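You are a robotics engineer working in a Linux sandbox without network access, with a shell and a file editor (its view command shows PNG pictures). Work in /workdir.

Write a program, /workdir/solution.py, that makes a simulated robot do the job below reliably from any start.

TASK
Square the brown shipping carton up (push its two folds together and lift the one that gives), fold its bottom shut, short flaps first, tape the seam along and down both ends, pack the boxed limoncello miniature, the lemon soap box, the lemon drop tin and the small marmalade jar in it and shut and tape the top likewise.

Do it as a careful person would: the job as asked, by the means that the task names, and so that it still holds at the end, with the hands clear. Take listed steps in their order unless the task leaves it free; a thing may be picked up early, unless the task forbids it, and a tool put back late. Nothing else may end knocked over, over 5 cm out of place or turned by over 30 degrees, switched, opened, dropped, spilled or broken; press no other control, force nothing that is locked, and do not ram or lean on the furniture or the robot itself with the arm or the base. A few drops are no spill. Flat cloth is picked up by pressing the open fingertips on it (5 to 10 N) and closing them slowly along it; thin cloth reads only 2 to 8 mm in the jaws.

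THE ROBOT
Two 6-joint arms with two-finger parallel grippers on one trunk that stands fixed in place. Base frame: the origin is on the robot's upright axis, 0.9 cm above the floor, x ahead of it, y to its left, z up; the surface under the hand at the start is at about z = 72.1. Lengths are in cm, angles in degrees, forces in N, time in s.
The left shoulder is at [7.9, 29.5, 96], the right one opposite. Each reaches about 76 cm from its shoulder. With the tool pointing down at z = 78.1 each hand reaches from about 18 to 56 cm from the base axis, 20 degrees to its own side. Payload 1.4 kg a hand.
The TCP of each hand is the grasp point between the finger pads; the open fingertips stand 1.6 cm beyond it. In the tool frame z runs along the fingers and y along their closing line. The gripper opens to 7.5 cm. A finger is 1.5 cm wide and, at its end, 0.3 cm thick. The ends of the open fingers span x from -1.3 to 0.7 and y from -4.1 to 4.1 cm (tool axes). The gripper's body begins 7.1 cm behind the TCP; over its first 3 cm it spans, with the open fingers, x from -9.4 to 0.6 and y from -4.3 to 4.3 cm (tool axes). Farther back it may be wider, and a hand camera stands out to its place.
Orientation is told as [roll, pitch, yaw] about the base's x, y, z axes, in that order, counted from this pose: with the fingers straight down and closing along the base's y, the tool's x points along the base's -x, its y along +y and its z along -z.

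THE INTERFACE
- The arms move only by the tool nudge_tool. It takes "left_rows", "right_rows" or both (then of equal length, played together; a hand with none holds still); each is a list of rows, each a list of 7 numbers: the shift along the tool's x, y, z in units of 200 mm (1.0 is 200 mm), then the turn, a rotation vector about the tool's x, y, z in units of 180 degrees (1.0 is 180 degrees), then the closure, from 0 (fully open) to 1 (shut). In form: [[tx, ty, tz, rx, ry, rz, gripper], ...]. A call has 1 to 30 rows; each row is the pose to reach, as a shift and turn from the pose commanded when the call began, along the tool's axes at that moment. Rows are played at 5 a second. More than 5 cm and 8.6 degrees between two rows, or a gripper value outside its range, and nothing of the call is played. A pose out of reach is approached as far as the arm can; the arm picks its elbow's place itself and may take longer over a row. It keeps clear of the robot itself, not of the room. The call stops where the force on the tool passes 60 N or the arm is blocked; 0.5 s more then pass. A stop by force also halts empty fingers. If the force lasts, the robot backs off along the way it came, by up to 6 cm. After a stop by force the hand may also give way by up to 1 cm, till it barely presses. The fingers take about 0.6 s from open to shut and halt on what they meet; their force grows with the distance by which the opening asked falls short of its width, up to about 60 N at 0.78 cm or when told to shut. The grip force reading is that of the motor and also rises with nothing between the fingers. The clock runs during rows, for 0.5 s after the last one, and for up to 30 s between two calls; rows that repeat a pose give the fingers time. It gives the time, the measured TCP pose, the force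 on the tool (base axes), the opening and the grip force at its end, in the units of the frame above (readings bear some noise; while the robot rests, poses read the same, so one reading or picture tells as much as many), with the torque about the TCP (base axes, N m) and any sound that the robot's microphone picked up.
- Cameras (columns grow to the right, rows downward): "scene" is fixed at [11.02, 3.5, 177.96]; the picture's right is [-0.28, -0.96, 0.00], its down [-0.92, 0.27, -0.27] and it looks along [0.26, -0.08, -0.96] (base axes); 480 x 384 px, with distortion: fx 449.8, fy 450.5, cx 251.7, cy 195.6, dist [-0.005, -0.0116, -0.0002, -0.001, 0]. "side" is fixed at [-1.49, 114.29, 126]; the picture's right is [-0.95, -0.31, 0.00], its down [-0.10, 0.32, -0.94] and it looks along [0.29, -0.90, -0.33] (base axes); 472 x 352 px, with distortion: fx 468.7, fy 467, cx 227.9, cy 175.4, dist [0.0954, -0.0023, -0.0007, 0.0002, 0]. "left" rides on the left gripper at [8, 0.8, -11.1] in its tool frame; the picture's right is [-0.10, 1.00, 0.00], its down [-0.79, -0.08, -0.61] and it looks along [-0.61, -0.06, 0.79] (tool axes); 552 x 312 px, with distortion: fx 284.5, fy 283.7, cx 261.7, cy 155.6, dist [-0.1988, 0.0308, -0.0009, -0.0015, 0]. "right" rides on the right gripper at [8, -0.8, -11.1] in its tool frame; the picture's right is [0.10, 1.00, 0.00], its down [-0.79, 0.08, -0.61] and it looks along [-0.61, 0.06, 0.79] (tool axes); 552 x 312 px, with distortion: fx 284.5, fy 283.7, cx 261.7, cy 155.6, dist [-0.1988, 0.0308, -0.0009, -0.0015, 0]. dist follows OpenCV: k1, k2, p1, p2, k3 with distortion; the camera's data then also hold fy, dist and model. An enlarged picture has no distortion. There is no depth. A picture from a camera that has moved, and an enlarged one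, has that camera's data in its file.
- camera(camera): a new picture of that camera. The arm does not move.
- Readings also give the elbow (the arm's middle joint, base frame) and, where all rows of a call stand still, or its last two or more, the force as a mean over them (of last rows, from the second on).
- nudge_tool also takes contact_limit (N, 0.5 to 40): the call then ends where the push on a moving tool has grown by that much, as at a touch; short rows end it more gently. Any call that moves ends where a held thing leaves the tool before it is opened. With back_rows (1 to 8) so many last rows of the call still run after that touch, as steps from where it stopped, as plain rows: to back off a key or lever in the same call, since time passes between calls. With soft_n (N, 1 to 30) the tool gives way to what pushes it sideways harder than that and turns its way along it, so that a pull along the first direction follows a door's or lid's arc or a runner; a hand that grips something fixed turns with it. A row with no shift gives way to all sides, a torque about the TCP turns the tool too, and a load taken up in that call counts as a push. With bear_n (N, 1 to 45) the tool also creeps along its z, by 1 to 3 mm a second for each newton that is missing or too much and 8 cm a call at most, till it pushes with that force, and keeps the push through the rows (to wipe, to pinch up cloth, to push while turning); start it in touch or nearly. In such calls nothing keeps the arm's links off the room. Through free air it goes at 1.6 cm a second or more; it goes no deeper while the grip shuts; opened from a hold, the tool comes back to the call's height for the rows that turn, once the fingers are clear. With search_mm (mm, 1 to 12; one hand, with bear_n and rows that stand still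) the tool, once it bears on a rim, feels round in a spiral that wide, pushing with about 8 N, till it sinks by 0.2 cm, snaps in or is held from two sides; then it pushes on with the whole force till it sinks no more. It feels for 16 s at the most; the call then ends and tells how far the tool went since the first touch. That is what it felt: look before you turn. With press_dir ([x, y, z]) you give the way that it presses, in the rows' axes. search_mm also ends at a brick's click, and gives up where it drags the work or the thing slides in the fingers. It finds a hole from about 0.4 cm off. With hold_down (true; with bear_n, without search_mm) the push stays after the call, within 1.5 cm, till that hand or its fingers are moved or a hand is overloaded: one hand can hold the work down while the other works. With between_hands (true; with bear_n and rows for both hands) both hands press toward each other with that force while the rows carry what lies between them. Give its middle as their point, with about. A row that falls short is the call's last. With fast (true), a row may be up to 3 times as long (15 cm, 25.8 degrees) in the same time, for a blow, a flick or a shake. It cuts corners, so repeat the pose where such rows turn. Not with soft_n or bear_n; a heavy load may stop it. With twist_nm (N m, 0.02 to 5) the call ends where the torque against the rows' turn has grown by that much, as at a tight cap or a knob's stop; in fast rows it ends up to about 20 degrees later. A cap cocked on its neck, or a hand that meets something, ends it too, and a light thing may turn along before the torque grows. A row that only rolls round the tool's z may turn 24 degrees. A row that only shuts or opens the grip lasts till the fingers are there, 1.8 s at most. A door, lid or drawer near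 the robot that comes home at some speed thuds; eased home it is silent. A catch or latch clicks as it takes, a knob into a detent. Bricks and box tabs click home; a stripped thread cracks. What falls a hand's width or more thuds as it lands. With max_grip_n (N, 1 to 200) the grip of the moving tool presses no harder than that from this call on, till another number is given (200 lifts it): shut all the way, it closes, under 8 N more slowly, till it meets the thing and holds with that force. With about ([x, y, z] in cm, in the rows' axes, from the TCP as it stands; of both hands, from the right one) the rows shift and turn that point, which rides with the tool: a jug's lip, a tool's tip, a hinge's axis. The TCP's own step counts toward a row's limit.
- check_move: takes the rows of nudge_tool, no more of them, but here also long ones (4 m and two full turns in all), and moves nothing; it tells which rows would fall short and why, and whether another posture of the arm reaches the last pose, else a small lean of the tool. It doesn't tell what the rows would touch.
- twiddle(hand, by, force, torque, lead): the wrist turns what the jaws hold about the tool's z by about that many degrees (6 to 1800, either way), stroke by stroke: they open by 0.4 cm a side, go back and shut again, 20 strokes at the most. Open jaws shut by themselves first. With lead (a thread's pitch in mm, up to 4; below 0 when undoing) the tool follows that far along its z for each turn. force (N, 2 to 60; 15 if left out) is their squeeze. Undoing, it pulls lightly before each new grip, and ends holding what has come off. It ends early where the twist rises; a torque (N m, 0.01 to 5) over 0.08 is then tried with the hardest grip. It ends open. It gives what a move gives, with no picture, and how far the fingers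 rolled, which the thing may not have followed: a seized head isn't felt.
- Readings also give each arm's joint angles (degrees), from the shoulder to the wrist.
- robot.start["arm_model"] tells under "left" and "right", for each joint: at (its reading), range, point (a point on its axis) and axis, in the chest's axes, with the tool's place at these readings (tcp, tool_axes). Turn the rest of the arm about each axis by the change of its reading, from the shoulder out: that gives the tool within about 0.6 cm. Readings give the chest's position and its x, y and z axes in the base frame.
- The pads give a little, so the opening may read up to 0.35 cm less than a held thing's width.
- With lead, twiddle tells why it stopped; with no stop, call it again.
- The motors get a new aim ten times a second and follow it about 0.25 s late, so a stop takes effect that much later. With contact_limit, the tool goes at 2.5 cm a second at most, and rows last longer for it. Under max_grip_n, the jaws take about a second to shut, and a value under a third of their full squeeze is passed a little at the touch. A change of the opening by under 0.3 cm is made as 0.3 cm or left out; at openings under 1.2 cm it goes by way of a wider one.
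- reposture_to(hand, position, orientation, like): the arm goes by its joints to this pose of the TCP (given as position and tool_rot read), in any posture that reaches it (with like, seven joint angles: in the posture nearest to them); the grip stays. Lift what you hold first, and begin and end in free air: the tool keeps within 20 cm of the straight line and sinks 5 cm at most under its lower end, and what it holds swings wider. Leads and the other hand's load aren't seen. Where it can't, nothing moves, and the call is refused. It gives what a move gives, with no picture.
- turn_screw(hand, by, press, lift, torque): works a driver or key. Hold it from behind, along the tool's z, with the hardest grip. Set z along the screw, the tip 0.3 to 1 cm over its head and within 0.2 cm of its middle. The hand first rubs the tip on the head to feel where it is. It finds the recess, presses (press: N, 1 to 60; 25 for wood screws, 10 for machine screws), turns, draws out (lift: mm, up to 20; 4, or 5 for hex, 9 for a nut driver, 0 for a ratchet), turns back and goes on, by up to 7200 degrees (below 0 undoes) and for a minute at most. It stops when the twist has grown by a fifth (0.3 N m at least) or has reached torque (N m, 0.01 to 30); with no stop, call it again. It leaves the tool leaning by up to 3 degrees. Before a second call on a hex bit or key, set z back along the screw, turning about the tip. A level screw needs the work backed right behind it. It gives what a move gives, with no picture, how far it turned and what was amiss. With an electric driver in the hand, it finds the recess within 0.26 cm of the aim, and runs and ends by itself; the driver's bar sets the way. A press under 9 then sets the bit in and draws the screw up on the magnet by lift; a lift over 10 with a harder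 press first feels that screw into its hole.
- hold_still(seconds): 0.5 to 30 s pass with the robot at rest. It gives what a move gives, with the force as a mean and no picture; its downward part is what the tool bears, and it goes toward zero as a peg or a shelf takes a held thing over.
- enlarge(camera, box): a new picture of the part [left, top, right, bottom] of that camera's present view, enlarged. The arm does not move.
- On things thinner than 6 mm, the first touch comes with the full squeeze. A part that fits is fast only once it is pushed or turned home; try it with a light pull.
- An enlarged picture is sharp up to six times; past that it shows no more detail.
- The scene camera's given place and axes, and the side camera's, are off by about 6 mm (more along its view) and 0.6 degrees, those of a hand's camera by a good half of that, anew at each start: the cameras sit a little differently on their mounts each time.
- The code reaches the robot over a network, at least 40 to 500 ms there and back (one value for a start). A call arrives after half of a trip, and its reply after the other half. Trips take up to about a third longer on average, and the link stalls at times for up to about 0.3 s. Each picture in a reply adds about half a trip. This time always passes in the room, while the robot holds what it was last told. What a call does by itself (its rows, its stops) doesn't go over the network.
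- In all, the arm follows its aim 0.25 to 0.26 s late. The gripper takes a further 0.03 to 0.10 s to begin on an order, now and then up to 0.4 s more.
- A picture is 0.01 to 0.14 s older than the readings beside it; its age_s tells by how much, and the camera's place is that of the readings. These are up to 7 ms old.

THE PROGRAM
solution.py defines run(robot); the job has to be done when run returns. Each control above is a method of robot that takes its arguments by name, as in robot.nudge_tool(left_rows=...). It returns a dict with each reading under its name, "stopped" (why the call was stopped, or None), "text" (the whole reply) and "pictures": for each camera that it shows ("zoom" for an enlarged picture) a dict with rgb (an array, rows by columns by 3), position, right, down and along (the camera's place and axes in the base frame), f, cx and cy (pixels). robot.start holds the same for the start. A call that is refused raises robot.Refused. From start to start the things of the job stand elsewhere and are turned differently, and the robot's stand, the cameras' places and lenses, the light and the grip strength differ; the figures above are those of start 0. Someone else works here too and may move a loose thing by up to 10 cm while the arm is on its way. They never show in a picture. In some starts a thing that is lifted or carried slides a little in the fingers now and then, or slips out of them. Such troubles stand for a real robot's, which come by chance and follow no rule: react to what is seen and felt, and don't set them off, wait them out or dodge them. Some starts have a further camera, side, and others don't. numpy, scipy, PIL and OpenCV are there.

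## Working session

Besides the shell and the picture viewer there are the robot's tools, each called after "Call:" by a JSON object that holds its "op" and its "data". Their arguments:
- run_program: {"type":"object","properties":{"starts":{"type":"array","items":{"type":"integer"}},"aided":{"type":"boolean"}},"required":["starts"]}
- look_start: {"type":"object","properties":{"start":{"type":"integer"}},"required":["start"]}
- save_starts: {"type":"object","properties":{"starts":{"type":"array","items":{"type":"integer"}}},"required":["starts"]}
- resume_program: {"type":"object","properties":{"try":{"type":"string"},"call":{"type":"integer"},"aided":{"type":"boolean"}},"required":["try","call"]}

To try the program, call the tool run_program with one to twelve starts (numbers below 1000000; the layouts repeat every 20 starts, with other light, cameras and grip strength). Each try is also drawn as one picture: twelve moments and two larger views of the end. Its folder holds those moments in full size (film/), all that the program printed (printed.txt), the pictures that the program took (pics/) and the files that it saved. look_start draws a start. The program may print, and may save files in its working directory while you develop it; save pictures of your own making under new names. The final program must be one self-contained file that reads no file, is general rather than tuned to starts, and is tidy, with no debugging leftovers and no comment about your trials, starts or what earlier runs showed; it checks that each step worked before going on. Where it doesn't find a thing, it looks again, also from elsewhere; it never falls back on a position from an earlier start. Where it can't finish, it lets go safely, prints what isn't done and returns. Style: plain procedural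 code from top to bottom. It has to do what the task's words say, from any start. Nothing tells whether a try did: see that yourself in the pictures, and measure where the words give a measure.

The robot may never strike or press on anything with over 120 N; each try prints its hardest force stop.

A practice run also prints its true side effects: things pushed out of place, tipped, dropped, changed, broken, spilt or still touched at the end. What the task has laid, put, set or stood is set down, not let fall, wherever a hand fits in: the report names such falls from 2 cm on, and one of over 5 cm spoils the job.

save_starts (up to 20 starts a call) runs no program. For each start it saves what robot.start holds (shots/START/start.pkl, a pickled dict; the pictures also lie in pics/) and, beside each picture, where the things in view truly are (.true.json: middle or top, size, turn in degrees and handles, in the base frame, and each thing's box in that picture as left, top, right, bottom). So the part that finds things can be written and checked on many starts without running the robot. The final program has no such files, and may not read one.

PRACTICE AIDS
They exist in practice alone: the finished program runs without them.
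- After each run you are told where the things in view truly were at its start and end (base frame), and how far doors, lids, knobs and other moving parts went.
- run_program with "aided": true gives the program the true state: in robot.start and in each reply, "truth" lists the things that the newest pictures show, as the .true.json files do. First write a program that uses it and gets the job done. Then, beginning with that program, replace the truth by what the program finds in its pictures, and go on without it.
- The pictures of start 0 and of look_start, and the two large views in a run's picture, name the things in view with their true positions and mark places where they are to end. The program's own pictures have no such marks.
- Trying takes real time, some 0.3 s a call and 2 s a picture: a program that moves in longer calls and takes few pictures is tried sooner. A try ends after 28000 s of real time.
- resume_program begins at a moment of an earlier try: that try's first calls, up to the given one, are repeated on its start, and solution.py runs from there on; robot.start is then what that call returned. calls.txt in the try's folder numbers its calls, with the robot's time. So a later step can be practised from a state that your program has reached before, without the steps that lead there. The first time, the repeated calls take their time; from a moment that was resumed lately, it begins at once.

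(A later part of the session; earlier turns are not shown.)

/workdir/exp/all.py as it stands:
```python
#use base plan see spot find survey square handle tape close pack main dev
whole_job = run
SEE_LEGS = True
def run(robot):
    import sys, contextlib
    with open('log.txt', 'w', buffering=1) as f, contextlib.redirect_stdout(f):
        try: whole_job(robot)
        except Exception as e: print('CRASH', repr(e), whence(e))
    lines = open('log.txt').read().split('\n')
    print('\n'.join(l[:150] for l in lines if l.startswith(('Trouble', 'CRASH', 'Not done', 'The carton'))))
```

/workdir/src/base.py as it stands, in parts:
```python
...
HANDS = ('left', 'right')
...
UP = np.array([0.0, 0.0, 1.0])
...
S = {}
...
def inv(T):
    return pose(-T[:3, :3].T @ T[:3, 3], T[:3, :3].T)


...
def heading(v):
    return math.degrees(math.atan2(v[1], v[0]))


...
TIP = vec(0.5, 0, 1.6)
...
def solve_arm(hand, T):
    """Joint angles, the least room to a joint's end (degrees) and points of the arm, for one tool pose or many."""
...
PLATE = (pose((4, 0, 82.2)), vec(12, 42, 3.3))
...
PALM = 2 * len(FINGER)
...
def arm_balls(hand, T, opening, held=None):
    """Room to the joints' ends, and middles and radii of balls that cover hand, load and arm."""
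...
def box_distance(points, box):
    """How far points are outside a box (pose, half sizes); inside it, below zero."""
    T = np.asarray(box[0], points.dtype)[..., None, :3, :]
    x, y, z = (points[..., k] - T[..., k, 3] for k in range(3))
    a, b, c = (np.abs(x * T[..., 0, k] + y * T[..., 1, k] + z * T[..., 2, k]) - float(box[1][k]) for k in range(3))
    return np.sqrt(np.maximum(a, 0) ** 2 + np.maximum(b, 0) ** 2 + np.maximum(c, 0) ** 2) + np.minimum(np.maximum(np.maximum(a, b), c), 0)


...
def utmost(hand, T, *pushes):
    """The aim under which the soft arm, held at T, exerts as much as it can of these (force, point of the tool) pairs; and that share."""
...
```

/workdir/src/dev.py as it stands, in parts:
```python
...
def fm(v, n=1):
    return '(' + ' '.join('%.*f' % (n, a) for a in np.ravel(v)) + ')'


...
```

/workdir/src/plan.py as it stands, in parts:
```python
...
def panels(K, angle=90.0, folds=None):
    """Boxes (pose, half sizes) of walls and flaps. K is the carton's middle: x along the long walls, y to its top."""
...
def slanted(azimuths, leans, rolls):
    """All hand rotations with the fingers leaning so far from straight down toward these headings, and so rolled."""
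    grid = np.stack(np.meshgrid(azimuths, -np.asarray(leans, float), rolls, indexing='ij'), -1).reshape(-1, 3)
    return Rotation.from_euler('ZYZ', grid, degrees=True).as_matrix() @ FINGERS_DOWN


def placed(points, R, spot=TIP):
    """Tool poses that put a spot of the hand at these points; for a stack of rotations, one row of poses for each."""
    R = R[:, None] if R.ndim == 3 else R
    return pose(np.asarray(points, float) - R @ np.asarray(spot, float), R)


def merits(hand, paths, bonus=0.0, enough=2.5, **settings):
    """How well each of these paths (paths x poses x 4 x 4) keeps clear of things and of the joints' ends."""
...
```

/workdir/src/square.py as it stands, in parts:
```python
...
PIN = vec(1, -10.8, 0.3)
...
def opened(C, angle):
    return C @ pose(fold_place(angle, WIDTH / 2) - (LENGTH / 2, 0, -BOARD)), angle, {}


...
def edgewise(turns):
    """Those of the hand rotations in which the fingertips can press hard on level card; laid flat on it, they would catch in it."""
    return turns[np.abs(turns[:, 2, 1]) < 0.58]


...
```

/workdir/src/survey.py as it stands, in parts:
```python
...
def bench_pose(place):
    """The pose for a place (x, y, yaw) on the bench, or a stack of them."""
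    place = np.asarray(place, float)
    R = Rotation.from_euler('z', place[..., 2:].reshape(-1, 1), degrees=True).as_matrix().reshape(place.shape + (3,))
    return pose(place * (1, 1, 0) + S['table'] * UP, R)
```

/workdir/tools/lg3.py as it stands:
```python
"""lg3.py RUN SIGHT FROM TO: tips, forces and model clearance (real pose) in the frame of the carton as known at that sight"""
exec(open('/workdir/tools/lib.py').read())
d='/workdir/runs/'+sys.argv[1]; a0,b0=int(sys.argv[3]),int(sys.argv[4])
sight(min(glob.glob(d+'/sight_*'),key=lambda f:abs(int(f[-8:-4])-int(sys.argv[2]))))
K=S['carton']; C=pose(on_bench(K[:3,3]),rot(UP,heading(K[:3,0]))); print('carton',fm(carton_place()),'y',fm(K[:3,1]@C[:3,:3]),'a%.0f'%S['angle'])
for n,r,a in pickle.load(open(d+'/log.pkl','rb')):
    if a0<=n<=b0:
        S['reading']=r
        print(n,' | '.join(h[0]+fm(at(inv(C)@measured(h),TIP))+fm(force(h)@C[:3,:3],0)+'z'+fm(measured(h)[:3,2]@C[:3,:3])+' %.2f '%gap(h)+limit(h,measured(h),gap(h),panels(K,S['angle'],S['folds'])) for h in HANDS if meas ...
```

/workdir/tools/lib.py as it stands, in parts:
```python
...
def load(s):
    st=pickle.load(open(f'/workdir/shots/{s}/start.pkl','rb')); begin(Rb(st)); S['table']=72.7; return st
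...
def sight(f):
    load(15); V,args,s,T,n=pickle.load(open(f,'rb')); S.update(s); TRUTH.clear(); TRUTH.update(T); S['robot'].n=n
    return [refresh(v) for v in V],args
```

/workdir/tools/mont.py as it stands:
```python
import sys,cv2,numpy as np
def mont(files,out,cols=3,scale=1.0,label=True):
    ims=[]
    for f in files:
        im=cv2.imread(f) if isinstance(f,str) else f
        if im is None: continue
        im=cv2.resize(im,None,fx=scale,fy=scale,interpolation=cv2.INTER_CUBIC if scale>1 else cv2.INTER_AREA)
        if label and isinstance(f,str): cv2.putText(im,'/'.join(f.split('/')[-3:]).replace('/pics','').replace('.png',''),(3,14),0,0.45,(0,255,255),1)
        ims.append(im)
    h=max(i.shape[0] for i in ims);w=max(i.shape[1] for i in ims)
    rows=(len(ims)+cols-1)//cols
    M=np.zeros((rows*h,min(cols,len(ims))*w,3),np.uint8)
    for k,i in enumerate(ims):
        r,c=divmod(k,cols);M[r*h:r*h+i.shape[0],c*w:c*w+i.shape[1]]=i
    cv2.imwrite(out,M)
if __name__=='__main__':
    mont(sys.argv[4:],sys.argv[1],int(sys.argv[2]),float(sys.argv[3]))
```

```bash
cd /workdir && python3 tools/build.py exp/all.py
```

```text
(no output)
```

Call:
{"op": "run_program", "data": {"starts": [100,101,102,103,104,105,106,108,111,112,117,119], "aided": true}}

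```text
start 100: the simulator could not run this start; take another

start 101: the simulator could not run this start; take another

start 102: the simulator could not run this start; take another

start 103: the simulator could not run this start; take another

start 104: the simulator could not run this start; take another

start 105: the simulator could not run this start; take another

start 106: the simulator could not run this start; take another

start 108: the simulator could not run this start; take another

start 111: the simulator could not run this start; take another

start 112: the simulator could not run this start; take another

start 117: the program ran to its end; ended at 522 s after 244 calls; force stops 0; side effects: none; picture: runs/104_start117/film.png
truly, at the start (base frame, cm): brown shipping carton middle [32.2, -7.0, 72.3], turned 14.0 degrees; boxed limoncello miniature middle [29.3, 21.7, 74.9], turned -64.0 degrees; brown shipping carton inside top [33.3, -11.3, 79.9], turned 14.0 degrees; lemon soap box middle [22.0, 18.5, 74.4], turned -64.0 degrees; lemon drop tin middle [36.4, 30.0, 74.4], turned -67.0 degrees; small marmalade jar middle [40.2, 21.2, 74.9], turned -67.0 degrees; brown shipping carton left wall middle [28.8, -7.8, 72.9], turned to 2.0 degrees (shut 90.0, open 0.0); brown shipping carton left top flap middle [26.7, 0.4, 72.9], turned to 0.0 degrees (shut 90.0, open 0.0); brown shipping carton front top flap middle [30.0, 1.6, 72.3], turned to 0.0 degrees (shut 90.0, open 0.0); brown shipping carton left bottom flap middle [30.9, -16.1, 72.9], turned to 0.0 degrees (shut 90.0, open 0.0); brown shipping carton front bottom flap middle [34.4, -15.6, 72.3], turned to 0.0 degrees (shut 90.0, open 0.0); brown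 shipping carton back wall middle [46.8, -3.3, 73.2], turned to 178.0 degrees (shut 90.0, open 0.0); brown shipping carton back top flap middle [44.6, 5.4, 73.2], turned to 0.0 degrees (shut 90.0, open 0.0); order board middle [31.0, 22.4, 72.5], turned -67.0 degrees; brown shipping carton back bottom flap middle [49.0, -11.9, 73.2], turned to 0.0 degrees (shut 90.0, open 0.0); brown shipping carton right top flap middle [48.1, 5.8, 72.5], turned to -0.0 degrees (shut 90.0, open 0.0)
truly, at the end (base frame, cm): boxed limoncello miniature middle [29.3, 21.7, 74.9], turned -64.0 degrees; brown shipping carton inside top [41.4, 2.1, 79.9], turned -81.0 degrees; lemon soap box middle [22.0, 18.6, 74.4], turned -64.0 degrees; lemon drop tin middle [36.4, 30.0, 74.4], turned -67.0 degrees; small marmalade jar middle [40.2, 21.2, 74.9], turned -67.0 degrees
truly, parts that move: brown shipping carton left wall turns from 90 (shut) to 0 (open) degrees: 2 at the start, 2 to 135 on the way, 86.3 at the end; brown shipping carton left top flap turns from 90 (shut) to 0 (open) degrees: 0 at the start, 0 to 0.4 on the way, 0.3 at the end; brown shipping carton front top flap turns from 90 (shut) to 0 (open) degrees: 0 at the start, 0 to 0.6 on the way, 0.6 at the end; brown shipping carton left bottom flap turns from 90 (shut) to 0 (open) degrees: 0 at the start, 0 to 5 on the way, 1.4 at the end; brown shipping carton front bottom flap turns from 90 (shut) to 0 (open) degrees: 0 at the start, -0.1 to 0.4 on the way, -0 at the end; brown shipping carton back wall turns from 90 (shut) to 0 (open) degrees: 178 at the start, 45 to 178 on the way, 93.7 at the end; brown shipping carton back top flap turns from 90 (shut) to 0 (open) degrees: 0 at the start, 0 to 0.5 on the way,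 0.5 at the end; brown shipping carton back bottom flap turns from 90 (shut) to 0 (open) degrees: 0 at the start, -0.9 to 0.5 on the way, -0.9 at the end
Trouble: the left hand cannot reach where it should go
Trouble: the left hand cannot reach where it should go
Trouble: the left hand cannot reach where it should go
Trouble: the left hand cannot reach where it should go
Trouble: the left hand cannot reach where it should go
Not done: square the carton, fold the bottom shut, tape the bottom, pack the goods, fold the top shut, tape the top, put the tape gun back

start 119: the simulator could not run this start; take another
```

```bash
cd /workdir && df -h . /tmp | cat && du -sh runs && ls -d runs/104* && cat runs/104_start117/log.txt | cut -c1-200; free -g; nproc
```

```text
Filesystem      Size  Used Avail Use% Mounted on
/dev/vda        252G  5.7G   76G   7% /
/dev/vda        252G  5.7G   76G   7% /
4.0G	runs
runs/104_start100
runs/104_start101
runs/104_start102
runs/104_start103
runs/104_start104
runs/104_start105
runs/104_start106
runs/104_start108
runs/104_start111
runs/104_start112
runs/104_start117
runs/104_start119
   seek soap box scene 0.55 (22.0 18.0 73.4) -63 0.0 9
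   seek soap box scene 0.55 (22.0 18.0 73.4) -63 0.0 9
   squaring place (44 -6 -110) 6.0 room 2.5; now (32 -7 14) -449.5
   check every row is in reach
   squaring place (44 -6 -110) 6.0 room 2.5; now (36 -7 -51) -17.7
   squaring place (44 -6 -110) 6.0 room 2.5; now (47 -10 -125) 0.1
   squaring place (44 -6 -110) 6.0 room 2.5; now (44 -6 -110) 5.9
   calibrated on 18 of 19 tips 4 cost 236 table 71.43
   calibrated on 19 of 19 tips 4 cost 237 table 71.32
   seek soap box scene 0.54 (22.1 18.0 72.2) -63 0.0 9
   seek soap box scene 0.54 (22.1 18.0 72.2) -63 0.0 9
CHECKPOINT 1 call 149 clock 336.4
   squaring place (44 -8 -116) 6.3 room 2.6; now (45 -7 -110) 5.7
[173] push_folds: (43 -12 -107) a39  sh0.76 | a39 
[189] overbend: (46 -2 -82) a50  sh0.61 WIDE3 | a46 
[204] overbend: (46 2 -81) a85  sh0.72 | a86 
Trouble: the left hand cannot reach where it should go
   FAILED [204] travel:524 < overbend:1314 < square_up:1333
[212] take_stock: (46 2 -81) a85  sh0.77 | a86 
Trouble: the left hand cannot reach where it should go
   FAILED [212] travel:524 < overbend:1314 < square_up:1333
[220] take_stock: (46 2 -81) a85  sh0.77 | a86 
Trouble: the left hand cannot reach where it should go
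   FAILED [220] travel:524 < overbend:1314 < square_up:1333
[228] take_stock: (46 2 -81) a85  sh0.77 | a86 
Trouble: the left hand cannot reach where it should go
   FAILED [228] travel:524 < overbend:1314 < square_up:1333
[236] take_stock: (46 2 -81) a85  sh0.77 | a86 
Trouble: the left hand cannot reach where it should go
   FAILED [236] travel:524 < overbend:1314 < square_up:1333
[244] take_stock: (46 2 -81) a85  sh0.77 | a86 
Not done: square the carton, fold the bottom shut, tape the bottom, pack the goods, fold the top shut, tape the top, put the tape gun back
               total        used        free      shared  buff/cache   available
Mem:               3           0           3           0           0           3
Swap:              0           0           0
2
```

```bash
cd /workdir && for d in runs/104_*; do echo $d $(ls $d | wc -l) $(ls -la --time-style=full-iso $d | sed -n 2p | awk '{print $7}'); done; ls -la runs/104_start100; python3 tools/lg3.py 104_start117 173 174 188 | cut -c1-260
```

```text
runs/104_start100 21 18:37:23.494503363
runs/104_start101 25 18:37:47.242504364
runs/104_start102 25 18:37:06.122502630
runs/104_start103 25 18:38:07.050505200
runs/104_start104 26 18:38:23.967566899
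runs/104_start105 26 18:38:18.301076576
runs/104_start106 24 18:38:32.058506255
runs/104_start108 13 18:38:28.454506103
runs/104_start111 22 18:36:32.506501212
runs/104_start112 17 18:37:54.530504672
runs/104_start117 17 18:34:50.222496898
runs/104_start119 22 18:38:20.842505782
total 11284
drwxr-xr-x   4 agent agent    4096 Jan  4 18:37 .
drwxr-xr-x 187 agent agent    4096 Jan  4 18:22 ..
drwxr-xr-x   2 agent agent   32768 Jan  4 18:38 .link
-rw-r--r--   1 agent agent   15967 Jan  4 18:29 ck_1.pkl
-rw-r--r--   1 agent agent   17095 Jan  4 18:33 ck_2.pkl
-rw-r--r--   1 agent agent   17296 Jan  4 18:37 ck_3.pkl
-rw-r--r--   1 agent agent  694958 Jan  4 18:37 close_0488.pkl
-rw-r--r--   1 agent agent 1566729 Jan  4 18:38 log.pkl
-rw-r--r--   1 agent agent    1696 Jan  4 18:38 log.txt
drwxr-xr-x   2 agent agent    4096 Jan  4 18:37 pics
-rw-r--r--   1 agent agent       0 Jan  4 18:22 printed.txt
-rw-r--r--   1 agent agent  752416 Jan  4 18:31 sight_0276.pkl
-rw-r--r--   1 agent agent  752497 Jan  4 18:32 sight_0287.pkl
-rw-r--r--   1 agent agent  753063 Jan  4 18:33 sight_0297.pkl
-rw-r--r--   1 agent agent  753271 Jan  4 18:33 sight_0314.pkl
-rw-r--r--   1 agent agent  753109 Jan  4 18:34 sight_0333.pkl
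-rw-r--r--   1 agent agent  753139 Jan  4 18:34 sight_0343.pkl
-rw-r--r--   1 agent agent  753164 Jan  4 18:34 sight_0353.pkl
-rw-r--r--   1 agent agent  753181 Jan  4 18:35 sight_0394.pkl
-rw-r--r--   1 agent agent  753169 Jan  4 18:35 sight_0402.pkl
-rw-r--r--   1 agent agent  753169 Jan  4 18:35 sight_0410.pkl
-rw-r--r--   1 agent agent  753225 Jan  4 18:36 sight_0442.pkl
-rw-r--r--   1 agent agent  753275 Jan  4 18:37 sight_0484.pkl
-rw-r--r--   1 agent agent  131797 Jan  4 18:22 solution.py
carton (42.4 -12.7 -109.9) y (0.0 1.0 0.0) a30
174 l(-5.2 -13.3 6.6)(1 -0 1)z(0.1 0.6 -0.8) 0.00 leftB:-32=1.0 backB:-32=1.3 frontB:-31=6.2 
175 l(-5.1 -11.1 0.7)(-1 -0 3)z(0.1 0.6 -0.8) 0.00 frontB:-31=0.2 backB:-8=1.3 leftB:-8=1.7 
176 l(-5.1 -11.1 0.7)(0 -1 3)z(0.1 0.6 -0.8) 0.00 frontB:-31=0.2 backB:-8=1.3 leftB:-8=1.7 | r(19.4 1.6 4.6)(2 1 2)z(-0.6 0.1 -0.8) 0.00 right:-26=1.8 back:-26=2.0 rightT:-26=2.7 
178 l(-5.2 -11.1 0.7)(-1 -2 1)z(0.1 0.6 -0.8) 0.00 frontB:-31=0.2 backB:2=1.3 leftB:-8=1.7 | r(-5.3 -0.4 8.4)(3 1 1)z(-0.6 0.1 -0.8) 0.00 left:-31=0.3 back:-31=0.4 leftB:-32=4.1 
180 l(-5.2 -11.1 0.7)(-1 -2 2)z(0.1 0.6 -0.8) 0.00 frontB:-31=0.2 backB:2=1.3 leftB:-8=1.7 | r(-5.3 -0.4 8.4)(4 1 0)z(-0.6 0.1 -0.8) 0.00 left:-31=0.3 back:-31=0.4 leftB:-32=4.1 
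182 l(-5.2 -11.1 0.7)(-0 -1 1)z(0.1 0.6 -0.8) 0.00 frontB:-31=0.2 backB:2=1.3 leftB:-8=1.7 | r(6.4 0.4 12.4)(-0 2 -1)z(-0.6 0.1 -0.8) 0.00 back:-31=4.1 backT:-31=6.0 backB:-32=6.8 
183 l(-5.4 -13.2 6.2)(3 2 -1)z(0.1 0.6 -0.8) 0.00 leftB:-32=1.1 backB:-30=1.5 frontB:-31=5.7 | r(10.3 0.4 15.3)(-1 -1 -1)z(-0.6 0.1 -0.8) 0.00 back:-31=7.0 backT:-31=8.3 backB:-31=8.9 
184 l(-7.5 -12.4 8.3)(0 -0 1)z(0.0 0.6 -0.8) 0.00 leftB:-31=1.4 backB:-28=2.1 left:-32=7.7 | r(10.3 0.4 15.3)(-0 1 -1)z(-0.6 0.1 -0.8) 0.00 back:-31=7.0 backT:-31=8.3 backB:-31=8.9 
185 r(10.3 0.4 15.3)(-0 0 -2)z(-0.6 0.1 -0.8) 0.00 back:-31=7.0 backT:-31=8.3 backB:-31=8.9 
186  
```

View /workdir/runs/104_start117/film.png

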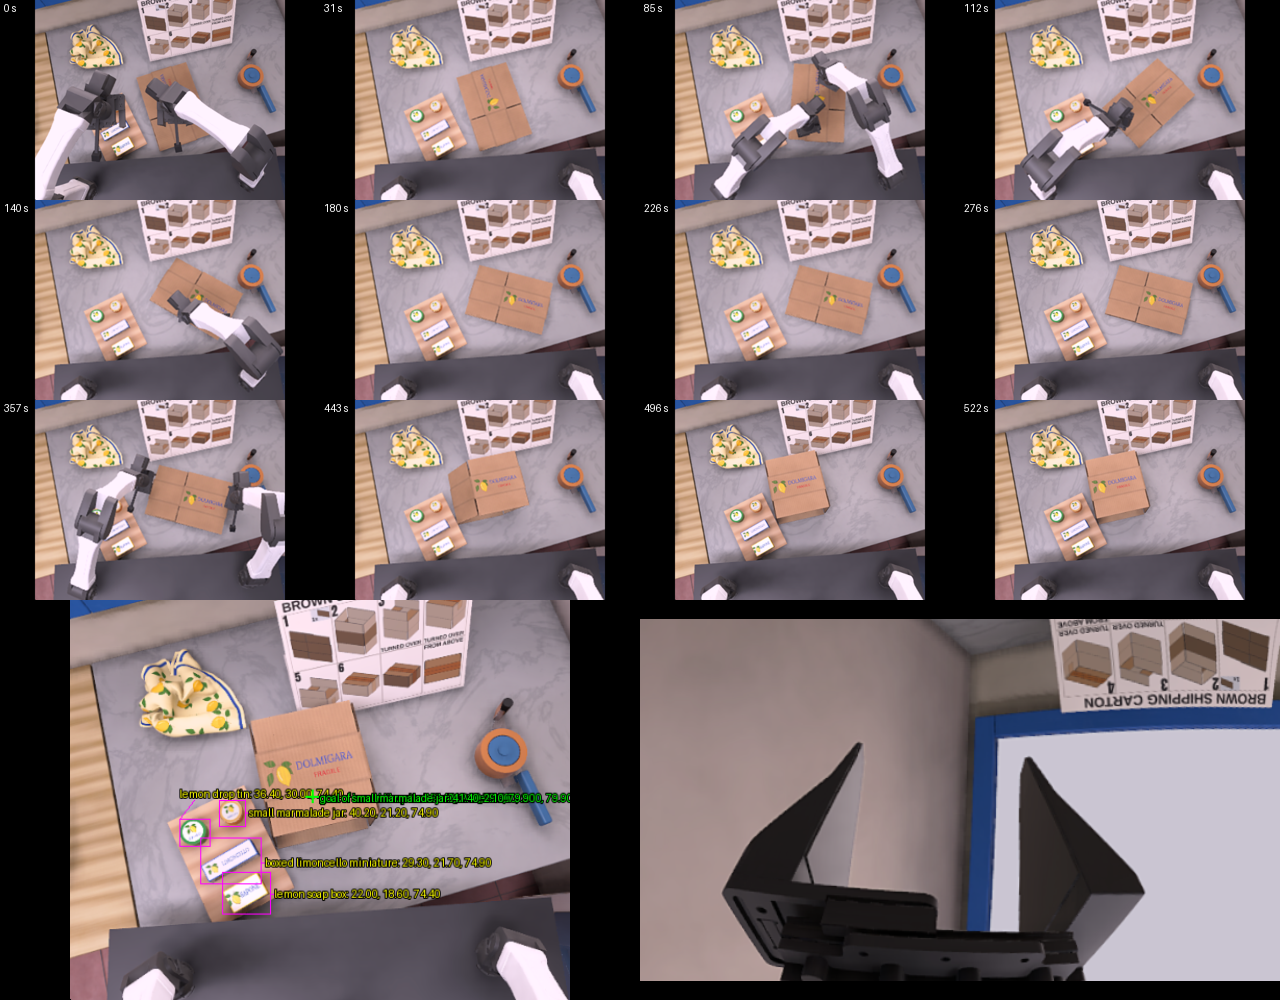

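```bash
cd /workdir && for d in runs/104_*; do echo == $d; grep -E "overbend|push_folds|Trouble|bend [0-9]|tape |hold |seam|stopped" $d/log.txt | cut -c1-90; done | grep -v "^$" | head -120; cat > /tmp/p.py <<'E'
exec(open('/workdir/tools/lib.py').read())
sight('/workdir/runs/104_start117/sight_0189.pkl')
S['gap']={'left':0.1,'right':0.1}
for n,r,a in pickle.load(open('/workdir/runs/104_start117/log.pkl','rb')):
    if n in (175,191):
        S['reading']=r; T=a['left']; print(fm(solve_arm('left',T)[0],0), utmost('left',T,(-17*UP,TIP))[1]); _,m,rr=arm_balls('left',T,0.1); d=box_distance(m,PLATE)-rr; print(d.min(),d.argmin()-PALM, fm(T[:3,:3].T,2))
E
python3 /tmp/p.py
```

```text
== runs/104_start100
[276] push_folds: (43 -19 -109) a37  sh0.73 | a37 
[287] overbend: (45 -11 -100) a78  sh0.75 | a77 
[297] overbend: (46 -10 -100) a87  sh0.75 | a87 
[343] bend 60: (44 -15 -46) a85 (27 1) sh0.65 | a85 lb=28 rb=0
[353] bend 60: (44 -15 -46) a85 (27 33) sh0.62 | a86 lb=28 rb=28
   hold 2.9 share 0.84 aim 12.1 real 5.5 (48 37 77 27 81 -11)
== runs/104_start101
[114] push_folds: (41 -36 -116) a29  sh0.91 | a29 
[127] overbend: (43 -31 -116) a85  sh0.81 | a84 
[138] overbend: (44 -30 -116) a90  sh0.76 | a89 
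[184] bend 53: (39 -25 -55) a87 (24 1) sh0.77 | a87 lb=24 rb=-0
[194] bend 60: (39 -25 -54) a87 (24 30) sh0.66 | a87 lb=24 rb=28
   hold 3.0 share 0.69 aim 13.6 real 6.6 (61 44 68 18 94 4)
== runs/104_start102
[152] push_folds: (42 -33 -114) a30  sh0.93 | a30 
[166] overbend: (44 -28 -114) a84  sh0.83 | a84 
[177] overbend: (44 -27 -114) a89  sh0.83 | a89 
[223] bend 53: (39 -23 -54) a86 (24 2) sh0.77 | a85 lb=24 rb=0
[233] bend 60: (40 -23 -53) a85 (24 30) sh0.74 | a85 lb=24 rb=28
   hold 2.9 share 0.82 aim 12.1 real 5.5 (57 42 68 31 84 -7)
   hold 2.7 share 0.95 aim 8.0 real 5.3 (38 53 58 36 37 -20)
== runs/104_start103
[122] push_folds: (44 -23 -108) a37  sh0.87 | a38 
[133] overbend: (46 -17 -105) a84  sh0.88 | a84 
[143] overbend: (46 -16 -103) a89  sh0.88 | a89 
[189] bend 53: (45 -16 -46) a85 (25 1) sh0.75 | a85 lb=24 rb=-0
[199] bend 60: (45 -15 -46) a85 (25 29) sh0.65 | a86 lb=24 rb=28
   [242] stopped in row 4 (right hand): the held thing left the tool; the commanded pose i
   hold 3.0 share 0.70 aim 13.4 real 6.6 (51 36 83 11 95 4)
Trouble: the carton gives way to the tape gun
   FAILED [363] roll:1887 < tape_seam:1943 < tape_end:2060
   seam (-0.0 0.0 0.0 -0.2 -0.4 -0.4 0.0 0.0 0.0)
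   hold 3.0 share 0.73 aim 12.9 real 6.5 (53 24 101 5 99 8)
== runs/104_start104
[110] push_folds: (44 -20 -114) a38  sh0.55 | a36 
[121] overbend: (46 -15 -113) a86  sh0.67 | a86 
[131] overbend: (47 -14 -112) a90  sh0.70 | a90 
[178] bend 53: (45 -14 -43) a85 (22 -0) sh0.73 | a86 lb=24 rb=-1
[188] bend 60: (45 -14 -43) a85 (21 31) sh0.64 | a86 lb=24 rb=29
   [227] stopped in row 7 (right hand): the held thing left the tool; the commanded pose i
   hold 2.9 share 0.83 aim 11.8 real 5.5 (49 35 78 27 85 -6)
   hold 2.7 share 0.97 aim 8.0 real 5.4 (29 46 69 33 36 -22)
   tape 5 9 3 True 26
   seam (0.8 0.8 0.8 0.8 0.8 0.8 0.8 0.9 0.9)
== runs/104_start105
[120] push_folds: (44 -20 -110) a31  sh0.86 | a31 
[131] overbend: (46 -15 -110) a85  sh0.75 | a85 
[141] overbend: (47 -14 -110) a90  sh0.75 | a89 
[188] bend 53: (45 -16 -44) a85 (25 1) sh0.72 | a85 lb=24 rb=1
[198] bend 60: (45 -15 -44) a86 (26 30) sh0.65 | a86 lb=24 rb=28
   hold 2.9 share 0.83 aim 12.1 real 5.5 (48 40 71 30 82 -9)
   hold 2.5 share 0.89 aim 6.6 real 5.4 (30 46 72 21 41 -1)
   tape 4 9 3 True 26
   seam (1.0 1.0 1.0 1.0 1.0 0.9 0.9 0.9 0.8)
== runs/104_start106
[128] push_folds: (45 -25 -109) a37  sh0.58 | a35 
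[139] overbend: (47 -19 -102) a83  sh0.61 | a84 
[149] overbend: (48 -17 -95) a88  sh0.59 | a89 
[195] bend 53: (44 -16 -45) a89 (26 -3) sh0.60 | a87 lb=24 rb=-0
[205] bend 60: (44 -16 -42) a88 (26 30) sh0.57 | a86 lb=24 rb=29
Trouble: the short bottom flaps do not stay folded
== runs/104_start108
[348] push_folds: (48 -17 -99) a31  sh0.77 | a327  OFF 0.0 84
[359] overbend: (49 -11 -99) a85  sh0.64 | a85  OFF 5.8 1
[370] overbend: (49 -10 -99) a90  sh0.62 | a89  OFF 5.8 1
[416] bend 53: (45 -16 -44) a85 (24 1) sh0.61 | a86 lb=24 rb=-0 OFF 5.8 1
== runs/104_start111
[110] push_folds: (44 -19 -114) a39  sh0.81 | a39 
[121] overbend: (47 -15 -113) a85  sh0.83 | a85 
[131] overbend: (47 -14 -110) a89  sh0.82 | a89 
[178] bend 53: (45 -15 -44) a86 (24 1) sh0.71 | a86 lb=24 rb=-0
[188] bend 60: (45 -14 -44) a86 (24 30) sh0.68 | a86 lb=24 rb=29
   hold 2.9 share 0.84 aim 11.9 real 5.5 (49 35 78 27 83 -9)
   hold 2.4 share 0.97 aim 6.5 real 5.0 (29 47 68 33 36 -22)
== runs/104_start112
[106] push_folds: (42 -37 -102) a31  sh0.90 | a31 
[125] overbend: (41 -39 -97) a37  sh0.51 WIDE9 | a4  OFF 4.1 0
[144] overbend: (41 -39 -98) a33  sh0.55 WIDE6 | a3  OFF 3.8 0
[163] overbend: (41 -39 -98) a34  sh0.54 WIDE7 | a3  OFF 3.9 0
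[182] overbend: (41 -39 -98) a34  sh0.54 WIDE6 | a2  OFF 3.9 0
[201] overbend: (41 -39 -97) a32  sh0.58 WIDE4 | a3  OFF 3.7 0
[220] overbend: (41 -39 -97) a32  sh0.59 WIDE4 | a3  OFF 3.7 0
[239] overbend: (41 -39 -98) a33  sh0.55 WIDE6 | a3  OFF 3.8 0
Trouble: the carton does not stay square
[310] push_folds: (41 -34 -105) a33  sh0.91 | a33 
[327] overbend: (47 -30 -80) a37  sh0.79 WIDE14 | a37 
== runs/104_start117
[173] push_folds: (43 -12 -107) a39  sh0.76 | a39 
[189] overbend: (46 -2 -82) a50  sh0.61 WIDE3 | a46 
[204] overbend: (46 2 -81) a85  sh0.72 | a86 
Trouble: the left hand cannot reach where it should go
   FAILED [204] travel:524 < overbend:1314 < square_up:1333
Trouble: the left hand cannot reach where it should go
   FAILED [212] travel:524 < overbend:1314 < square_up:1333
Trouble: the left hand cannot reach where it should go
   FAILED [220] travel:524 < overbend:1314 < square_up:1333
Trouble: the left hand cannot reach where it should go
   FAILED [228] travel:524 < overbend:1314 < square_up:1333
Trouble: the left hand cannot reach where it should go
   FAILED [236] travel:524 < overbend:1314 < square_up:1333
Not done: square the carton, fold the bottom shut, tape the bottom, pack the goods, fold t
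== runs/104_start119
[132] push_folds: (45 -20 -109) a38  sh0.76 | a38 
[143] overbend: (47 -15 -109) a85  sh0.82 | a84 
[153] overbend: (47 -15 -109) a89  sh0.78 | a89 
[200] bend 53: (46 -16 -43) a85 (25 2) sh0.64 | a85 lb=23 rb=1
[210] bend 60: (46 -15 -44) a85 (25 31) sh0.63 | a86 lb=23 rb=28Traceback (most recent call last):
  File "/tmp/p.py", line 2, in <module>
    sight('/workdir/runs/104_start117/sight_0189.pkl')
    ~~~~~^^^^^^^^^^^^^^^^^^^^^^^^^^^^^^^^^^^^^^^^^^^^^
  File "<string>", line 38, in sight
FileNotFoundError: [Errno 2] No such file or directory: '/workdir/runs/104_start117/sight_0189.pkl'
```

```bash
cd /workdir && sed -i "s#sight('/workdir/runs/104_start117/sight_0189.pkl')#sight(sorted(glob.glob('/workdir/runs/104_start117/sight_*'))[1])#" /tmp/p.py && python3 /tmp/p.py; python3 tools/lg3.py 104_start112 106 107 116 | cut -c1-230;  python3 tools/lg3.py 104_start112 310 311 320 | cut -c1-230
```

```text
(65 46 119 -14 111 -72) 1.3877787807814457e-16
1.8094522440549072 28 (0.62 0.77 0.15 0.59 -0.59 0.55 0.51 -0.26 -0.82)
(67 45 103 22 124 -33) 0.7000000000000001
3.483953095596034 28 (0.07 0.99 0.15 0.82 -0.14 0.55 0.57 0.08 -0.82)
carton (41.0 -39.0 -102.9) y (0.0 1.0 0.0) a30
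107 l(-15.4 -7.0 8.7)(3 2 1)z(0.4 0.7 -0.6) 0.00 leftB:-31=5.7 left:-31=6.2 frontB:-31=8.2 
108 l(-9.7 -13.5 4.8)(-5 -1 3)z(0.5 0.6 -0.6) 0.00 leftB:-32=1.1 frontB:-31=4.5 backB:-26=5.3 
109 l(-6.6 -10.2 2.2)(-3 -2 2)z(0.5 0.7 -0.5) 0.00 leftB:-20=-0.2 backB:-12=1.0 frontB:-31=1.6 
110 l(-6.6 -10.2 2.2)(-3 -2 2)z(0.5 0.7 -0.5) 0.00 leftB:-20=-0.2 backB:-12=1.0 frontB:-31=1.7 | r(18.9 0.9 2.9)(-1 -2 0)z(-0.6 0.3 -0.8) 0.00 right:-22=1.9 back:-22=2.1 rightT:-18=2.9 
112 l(-6.6 -10.2 1.8)(-1 -1 1)z(0.5 0.6 -0.5) 0.00 leftB:-20=-0.0 backB:-12=1.0 frontB:-31=1.3 | r(-8.3 -2.0 8.1)(0 -0 1)z(-0.6 0.2 -0.8) 0.00 left:-31=1.5 back:-23=2.2 leftB:-31=3.0 
114 l(-6.6 -10.2 1.8)(-1 -1 2)z(0.5 0.6 -0.5) 0.00 leftB:-20=-0.0 backB:-12=1.0 frontB:-31=1.3 | r(-8.3 -2.0 8.1)(1 0 1)z(-0.6 0.2 -0.8) 0.00 left:-31=1.5 back:-23=2.2 leftB:-31=3.0 
116 l(-6.6 -10.2 1.8)(2 0 1)z(0.5 0.6 -0.5) 0.00 leftB:-20=-0.1 backB:-12=1.0 frontB:-31=1.3 | r(4.4 0.4 12.7)(1 2 -1)z(-0.6 0.3 -0.8) 0.00 back:-31=4.4 backT:-31=6.3 backB:-31=7.0 
carton (40.4 -36.3 -105.5) y (0.0 1.0 0.0) a30
311 l(-11.7 -12.3 5.4)(-3 -1 1)z(0.5 0.6 -0.6) 0.00 leftB:-31=1.0 frontB:-31=4.9 backB:-21=6.5 
312 l(-9.9 -13.6 4.9)(2 2 -1)z(0.5 0.6 -0.6) 0.00 leftB:-32=1.2 frontB:-31=4.5 backB:-26=5.4 
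313 l(-7.3 -10.5 1.0)(-1 -0 1)z(0.5 0.6 -0.6) 0.00 leftB:-16=0.3 frontB:-31=0.5 backB:-12=1.6 
314 l(-7.3 -10.5 1.0)(-1 -1 1)z(0.5 0.6 -0.6) 0.00 leftB:-16=0.3 frontB:-31=0.5 backB:-12=1.6 | r(18.6 0.3 3.3)(-2 -3 0)z(-0.6 0.2 -0.8) 0.00 right:-22=2.4 back:-22=2.7 rightT:-18=3.2 
316 l(-7.3 -10.4 1.1)(-1 -1 0)z(0.5 0.6 -0.6) 0.00 leftB:-16=0.3 frontB:-31=0.6 backB:-12=1.6 | r(-7.5 -0.8 8.2)(1 0 1)z(-0.6 0.1 -0.8) 0.00 left:-31=1.2 back:-29=1.8 backT:-17=3.5 
318 l(-7.3 -10.4 1.1)(-0 -1 2)z(0.5 0.6 -0.6) 0.00 leftB:-16=0.3 frontB:-31=0.6 backB:-12=1.6 | r(-7.5 -0.8 8.2)(1 -0 1)z(-0.6 0.1 -0.8) 0.00 left:-31=1.2 back:-29=1.8 backT:-17=3.5 
320 l(-7.3 -10.4 0.8)(-1 -1 1)z(0.5 0.6 -0.6) 0.00 leftB:-16=0.3 frontB:-31=0.3 backB:-12=1.6 | r(4.8 0.5 12.5)(-3 -5 -0)z(-0.6 0.2 -0.8) 0.00 back:-31=4.2 backT:-31=6.1 backB:-31=6.9 
```

```bash
cd /workdir && cat > /tmp/p.py <<'E'
exec(open('/workdir/tools/lib.py').read())
sight(sorted(glob.glob('/workdir/runs/104_start117/sight_*'))[1])
S['gap']={'left':0.1,'right':0.1}; S['offsets']={h:np.zeros(6) for h in HANDS}; S['things']={}; S['table']=71.5
sets={'old':slanted(range(0, 91, 10), (35, 45, 55), range(-105, 106, 15)),'wide':slanted(range(-30, 91, 10), range(15,66,5), range(-180, 180, 10))}
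sets['now']=edgewise(sets['old']); sets['wide']=edgewise(sets['wide'])
for pl in [(45,-6,-110),(44,-15,-114),(46,-15,-100),(42,-30,-110),(42,-30,-102),(44,-30,-116),(40,-32,-100),(46,2,-81)]:
    C=bench_pose(pl); print(pl,end=' ')
    for k,R in sets.items():
        P=C@placed([PIN],R); boxes=[b for a in (28,135) for b in panels(*opened(C,a)).values()]
        sh=utmost('left',P[:,0],(-17*UP,TIP))[1]
        m=merits('left',P,8*(sh-1),1.5,opening=0.1,boxes=boxes,touching=True,partner=False); i=m.argmax()
        T=inv(C)@P[i,0]
        print('|',k,'%.1f sh %.1f'%(m[i],sh[i]),'az %.0f lean %.0f yz %.2f xz %.2f'%(heading(T[:3,2]),math.degrees(math.acos(-T[2,2])),T[2,1],T[2,0]),end=' ')
    print()
E
python3 /tmp/p.py
```

```text
(45, -6, -110) | old 0.9 sh 1.0 az 50 lean 45 yz 0.61 xz -0.35 | wide 0.8 sh 1.0 az 80 lean 25 yz 0.27 xz 0.32 | now 0.1 sh 0.9 az 40 lean 55 yz 0.58 xz -0.58 
(44, -15, -114) | old 0.9 sh 1.0 az 40 lean 55 yz 0.58 xz -0.58 | wide 1.0 sh 1.0 az 60 lean 30 yz 0.43 xz 0.25 | now 0.9 sh 1.0 az 40 lean 55 yz 0.58 xz -0.58 
(46, -15, -100) | old 0.1 sh 0.9 az 50 lean 45 yz 0.61 xz -0.35 | wide 1.1 sh 1.0 az 70 lean 25 yz 0.27 xz 0.32 | now -0.5 sh 1.0 az 70 lean 35 yz 0.57 xz -0.00 
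(42, -30, -110) | old -1.1 sh 1.0 az 30 lean 35 yz 0.55 xz 0.15 | wide -1.5 sh 0.8 az 40 lean 30 yz 0.47 xz 0.17 | now -1.1 sh 1.0 az 30 lean 35 yz 0.55 xz 0.15 
(42, -30, -102) | old -3.6 sh 1.0 az 10 lean 55 yz 0.82 xz -0.00 | wide -2.2 sh 1.0 az 30 lean 25 yz 0.40 xz 0.14 | now -4.2 sh 1.0 az 40 lean 35 yz 0.41 xz -0.41 
(44, -30, -116) | old 1.1 sh 1.0 az 40 lean 55 yz 0.79 xz -0.21 | wide 1.0 sh 1.0 az 50 lean 55 yz 0.53 xz -0.63 | now 0.9 sh 1.0 az 40 lean 55 yz 0.58 xz -0.58 
(40, -32, -100) | old -4.2 sh 1.0 az 0 lean 55 yz 0.71 xz -0.41 | wide -4.6 sh 1.0 az 10 lean 60 yz 0.56 xz -0.66 | now -5.2 sh 1.0 az 20 lean 35 yz 0.41 xz -0.41 
(46, 2, -81) | old 1.8 sh 1.0 az 90 lean 45 yz 0.71 xz -0.00 | wide 1.9 sh 1.0 az 90 lean 30 yz 0.17 xz 0.47 | now 0.9 sh 1.0 az 80 lean 35 yz 0.55 xz 0.15 
```

```bash
cd /workdir && sed -n '8,60p' runs/104_start103/log.txt | cut -c1-170; echo; sed -n '8,60p' runs/104_start106/log.txt | cut -c1-170; echo;  cat runs/104_start108/log.txt | cut -c1-150 | head -32; head -16 runs/104_start100/log.txt | cut -c1-150
```

```text
   squaring place (46 -20 -116) 6.5 room 3.4; now (45 -17 -110) 5.9
[122] push_folds: (44 -23 -108) a37  sh0.87 | a38 
[133] overbend: (46 -17 -105) a84  sh0.88 | a84 
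[143] overbend: (46 -16 -103) a89  sh0.88 | a89 
CHECKPOINT 2 call 144 clock 372.2
[160] carry r 0.9 2-8 to (46 -18 -118): (43 -17 -115) a85  sh0.64 | a86 
[179] carry l 0.8 0-9 to (45 -15 -45): (45 -16 -45) a85  sh0.75 | a85 
[189] bend 53: (45 -16 -46) a85 (25 1) sh0.75 | a85 lb=24 rb=-0
[199] bend 60: (45 -15 -46) a85 (25 29) sh0.65 | a86 lb=24 rb=28
[239] pair (3 0 4 0 6 0) 17/17: (46 -15 -45) a87 (71 66) sh0.67 | a87 lb=66 rb=64
   [242] stopped in row 4 (right hand): the held thing left the tool; the commanded pose is now the measured one
[248] crease r 1.9/2.1: (45 -14 -48) a87  sh0.64 | a87 lb=100
[256] crease r 2.0/2.1: (46 -16 -45) a87  sh0.66 | a87 rb=83
[286] back (7 0 8 0) 16/16: (46 -16 -46) a87 (46 -1) sh0.68 | a87 bb=-1 fb=46
[326] front (5 -2 8 3) 16/16: (46 -17 -45) a87 (51 46) sh0.76 | a87 bb=50 fb=46
CHECKPOINT 3 call 327 clock 638.7
   gun move [ 0.  0. 40.] room 17.7
   close gun 0.50 (-0.2 -0.2) 2
   close gun 0.71 (0.2 -0.2) 1
   gun grip 2.17
   hold 3.0 share 0.70 aim 13.4 real 6.6 (51 36 83 11 95 4)
Trouble: the carton gives way to the tape gun
   FAILED [363] roll:1887 < tape_seam:1943 < tape_end:2060
[379] take_stock: (41 -13 -42) a87  sh0.68 | a87 bb=53 fb=53
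   seam (-0.0 0.0 0.0 -0.2 -0.4 -0.4 0.0 0.0 0.0)
[381] tape_end: (41 -13 -41) a87 (53 53) sh0.68 | a87 bb=53 fb=53
   close gun 0.72 (0.2 -0.2) 2
   gun grip 2.17
   hold 3.0 share 0.73 aim 12.9 real 6.5 (53 24 101 5 99 8)

[128] push_folds: (45 -25 -109) a37  sh0.58 | a35 
[139] overbend: (47 -19 -102) a83  sh0.61 | a84 
[149] overbend: (48 -17 -95) a88  sh0.59 | a89 
CHECKPOINT 2 call 150 clock 401.7
[166] carry l -0.6 2-8 to (48 -17 -80): (45 -17 -77) a88  sh0.74 | a87 
[185] carry l 1.5 0-9 to (44 -16 -46): (44 -16 -47) a89  sh0.61 | a87 
[195] bend 53: (44 -16 -45) a89 (26 -3) sh0.60 | a87 lb=24 rb=-0
[205] bend 60: (44 -16 -42) a88 (26 30) sh0.57 | a86 lb=24 rb=29
   check every row is in reach
[246] pair (5 -0 4 -1 6 1) 17/17: (44 -17 -42) a88 (53 67) sh0.58 | a87 lb=69 rb=67
[278] pair (3 0 4 0 4 0) 14/14: (44 -16 -42) a88 (52 68) sh0.59 | a87 lb=70 rb=67
[310] pair (3 0 4 0 4 0) 14/14: (45 -16 -42) a88 (52 69) sh0.58 | a87 lb=71 rb=68
[342] pair (3 0 4 0 4 0) 14/14: (45 -16 -41) a87 (52 69) sh0.57 | a87 lb=71 rb=69
[380] pair (4 0 3 0 4 0) 14/14: (45 -16 -41) a88 (52 69) sh0.59 | a87 lb=72 rb=69
[415] pair (4 0 3 0 4 0) 14/14: (45 -16 -41) a88 (52 69) sh0.60 | a87 lb=72 rb=69
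Trouble: the short bottom flaps do not stay folded
   FAILED [415] fold_short_flaps:2012 < shut_bottom:2029
[423] take_stock: (45 -17 -41) a87 (-3 69 -2 56) sh0.76 | a87 bb=-1 fb=-1 lb=72 rb=69
[442] carry r 1.9 0-9 to (44 -16 -46): (44 -16 -47) a87  sh0.78 | a87 lb=72
[450] crease r 2.1/2.1: (43 -15 -49) a88  sh0.75 | a87 lb=94
[458] crease r 2.1/2.1: (45 -17 -47) a88  sh0.72 | a87 lb=86 rb=84

   squaring place (44 -12 -110) 6.6 room 3.5; now (30 -11 -13) -51.6
   check every row is in reach
   squaring place (44 -12 -110) 6.6 room 3.5; now (34 -10 -29) -41.8
   squaring place (44 -12 -110) 6.6 room 3.5; now (34 -10 -30) -41.2
   squaring place (44 -12 -110) 6.6 room 3.5; now (34 -10 -30) -40.8
   squaring place (44 -12 -110) 6.6 room 3.5; now (34 -10 -31) -40.2
   squaring place (44 -12 -110) 6.6 room 3.5; now (35 -11 -31) -39.1
   calibrated on 18 of 19 tips 4 cost 47 table 72.42
   calibrated on 19 of 19 tips 4 cost 42 table 72.66
CHECKPOINT 1 call 198 clock 398.9
   squaring place (46 -12 -110) 6.8 room 2.6; now (35 -10 -34) -25.4
   squaring place (46 -12 -110) 6.8 room 2.6; now (35 -11 -34) -25.2
   squaring place (46 -12 -110) 6.8 room 2.6; now (39 -11 -53) -21.4
   squaring place (46 -12 -110) 6.8 room 2.6; now (45 -13 -79) 1.8
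   squaring place (46 -12 -110) 6.8 room 2.6; now (48 -11 -100) 4.9
   squaring place (46 -12 -110) 6.8 room 2.6; now (48 -11 -100) 4.9
[348] push_folds: (48 -17 -99) a31  sh0.77 | a327  OFF 0.0 84
[359] overbend: (49 -11 -99) a85  sh0.64 | a85  OFF 5.8 1
[370] overbend: (49 -10 -99) a90  sh0.62 | a89  OFF 5.8 1
CHECKPOINT 2 call 371 clock 810.4
[387] carry r 0.1 2-8 to (49 -10 -114): (48 -10 -112) a87  sh0.58 | a86  OFF 5.9 2
[406] carry l 0.8 0-9 to (45 -15 -45): (45 -16 -44) a85  sh0.59 | a86  OFF 5.8 1
[416] bend 53: (45 -16 -44) a85 (24 1) sh0.61 | a86 lb=24 rb=-0 OFF 5.8 1
   squaring place (44 -12 -104) 6.1 room 3.0; now (35 -9 -104) -4.4
   check every row is in reach
   squaring place (44 -12 -104) 6.1 room 3.0; now (35 -9 -103) -4.5
   squaring place (44 -12 -104) 6.1 room 3.0; now (35 -9 -103) -4.5
   squaring place (44 -12 -104) 6.1 room 3.0; now (39 -12 -90) 1.0
   squaring place (44 -12 -104) 6.1 room 3.0; now (39 -12 -90) 1.0
   squaring place (44 -12 -104) 6.1 room 3.0; now (40 -13 -89) 1.1
   calibrated on 19 of 19 tips 4 cost 44 table 71.95
   calibrated on 19 of 19 tips 4 cost 40 table 71.89
CHECKPOINT 1 call 228 clock 362.2
   squaring place (44 -14 -110) 5.7 room 1.9; now (40 -14 -92) 1.1
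   squaring place (44 -14 -110) 5.7 room 2.0; now (44 -14 -110) 5.7
[276] push_folds: (43 -19 -109) a37  sh0.73 | a37 
[287] overbend: (45 -11 -100) a78  sh0.75 | a77 
[297] overbend: (46 -10 -100) a87  sh0.75 | a87 
CHECKPOINT 2 call 298 clock 548.9
```

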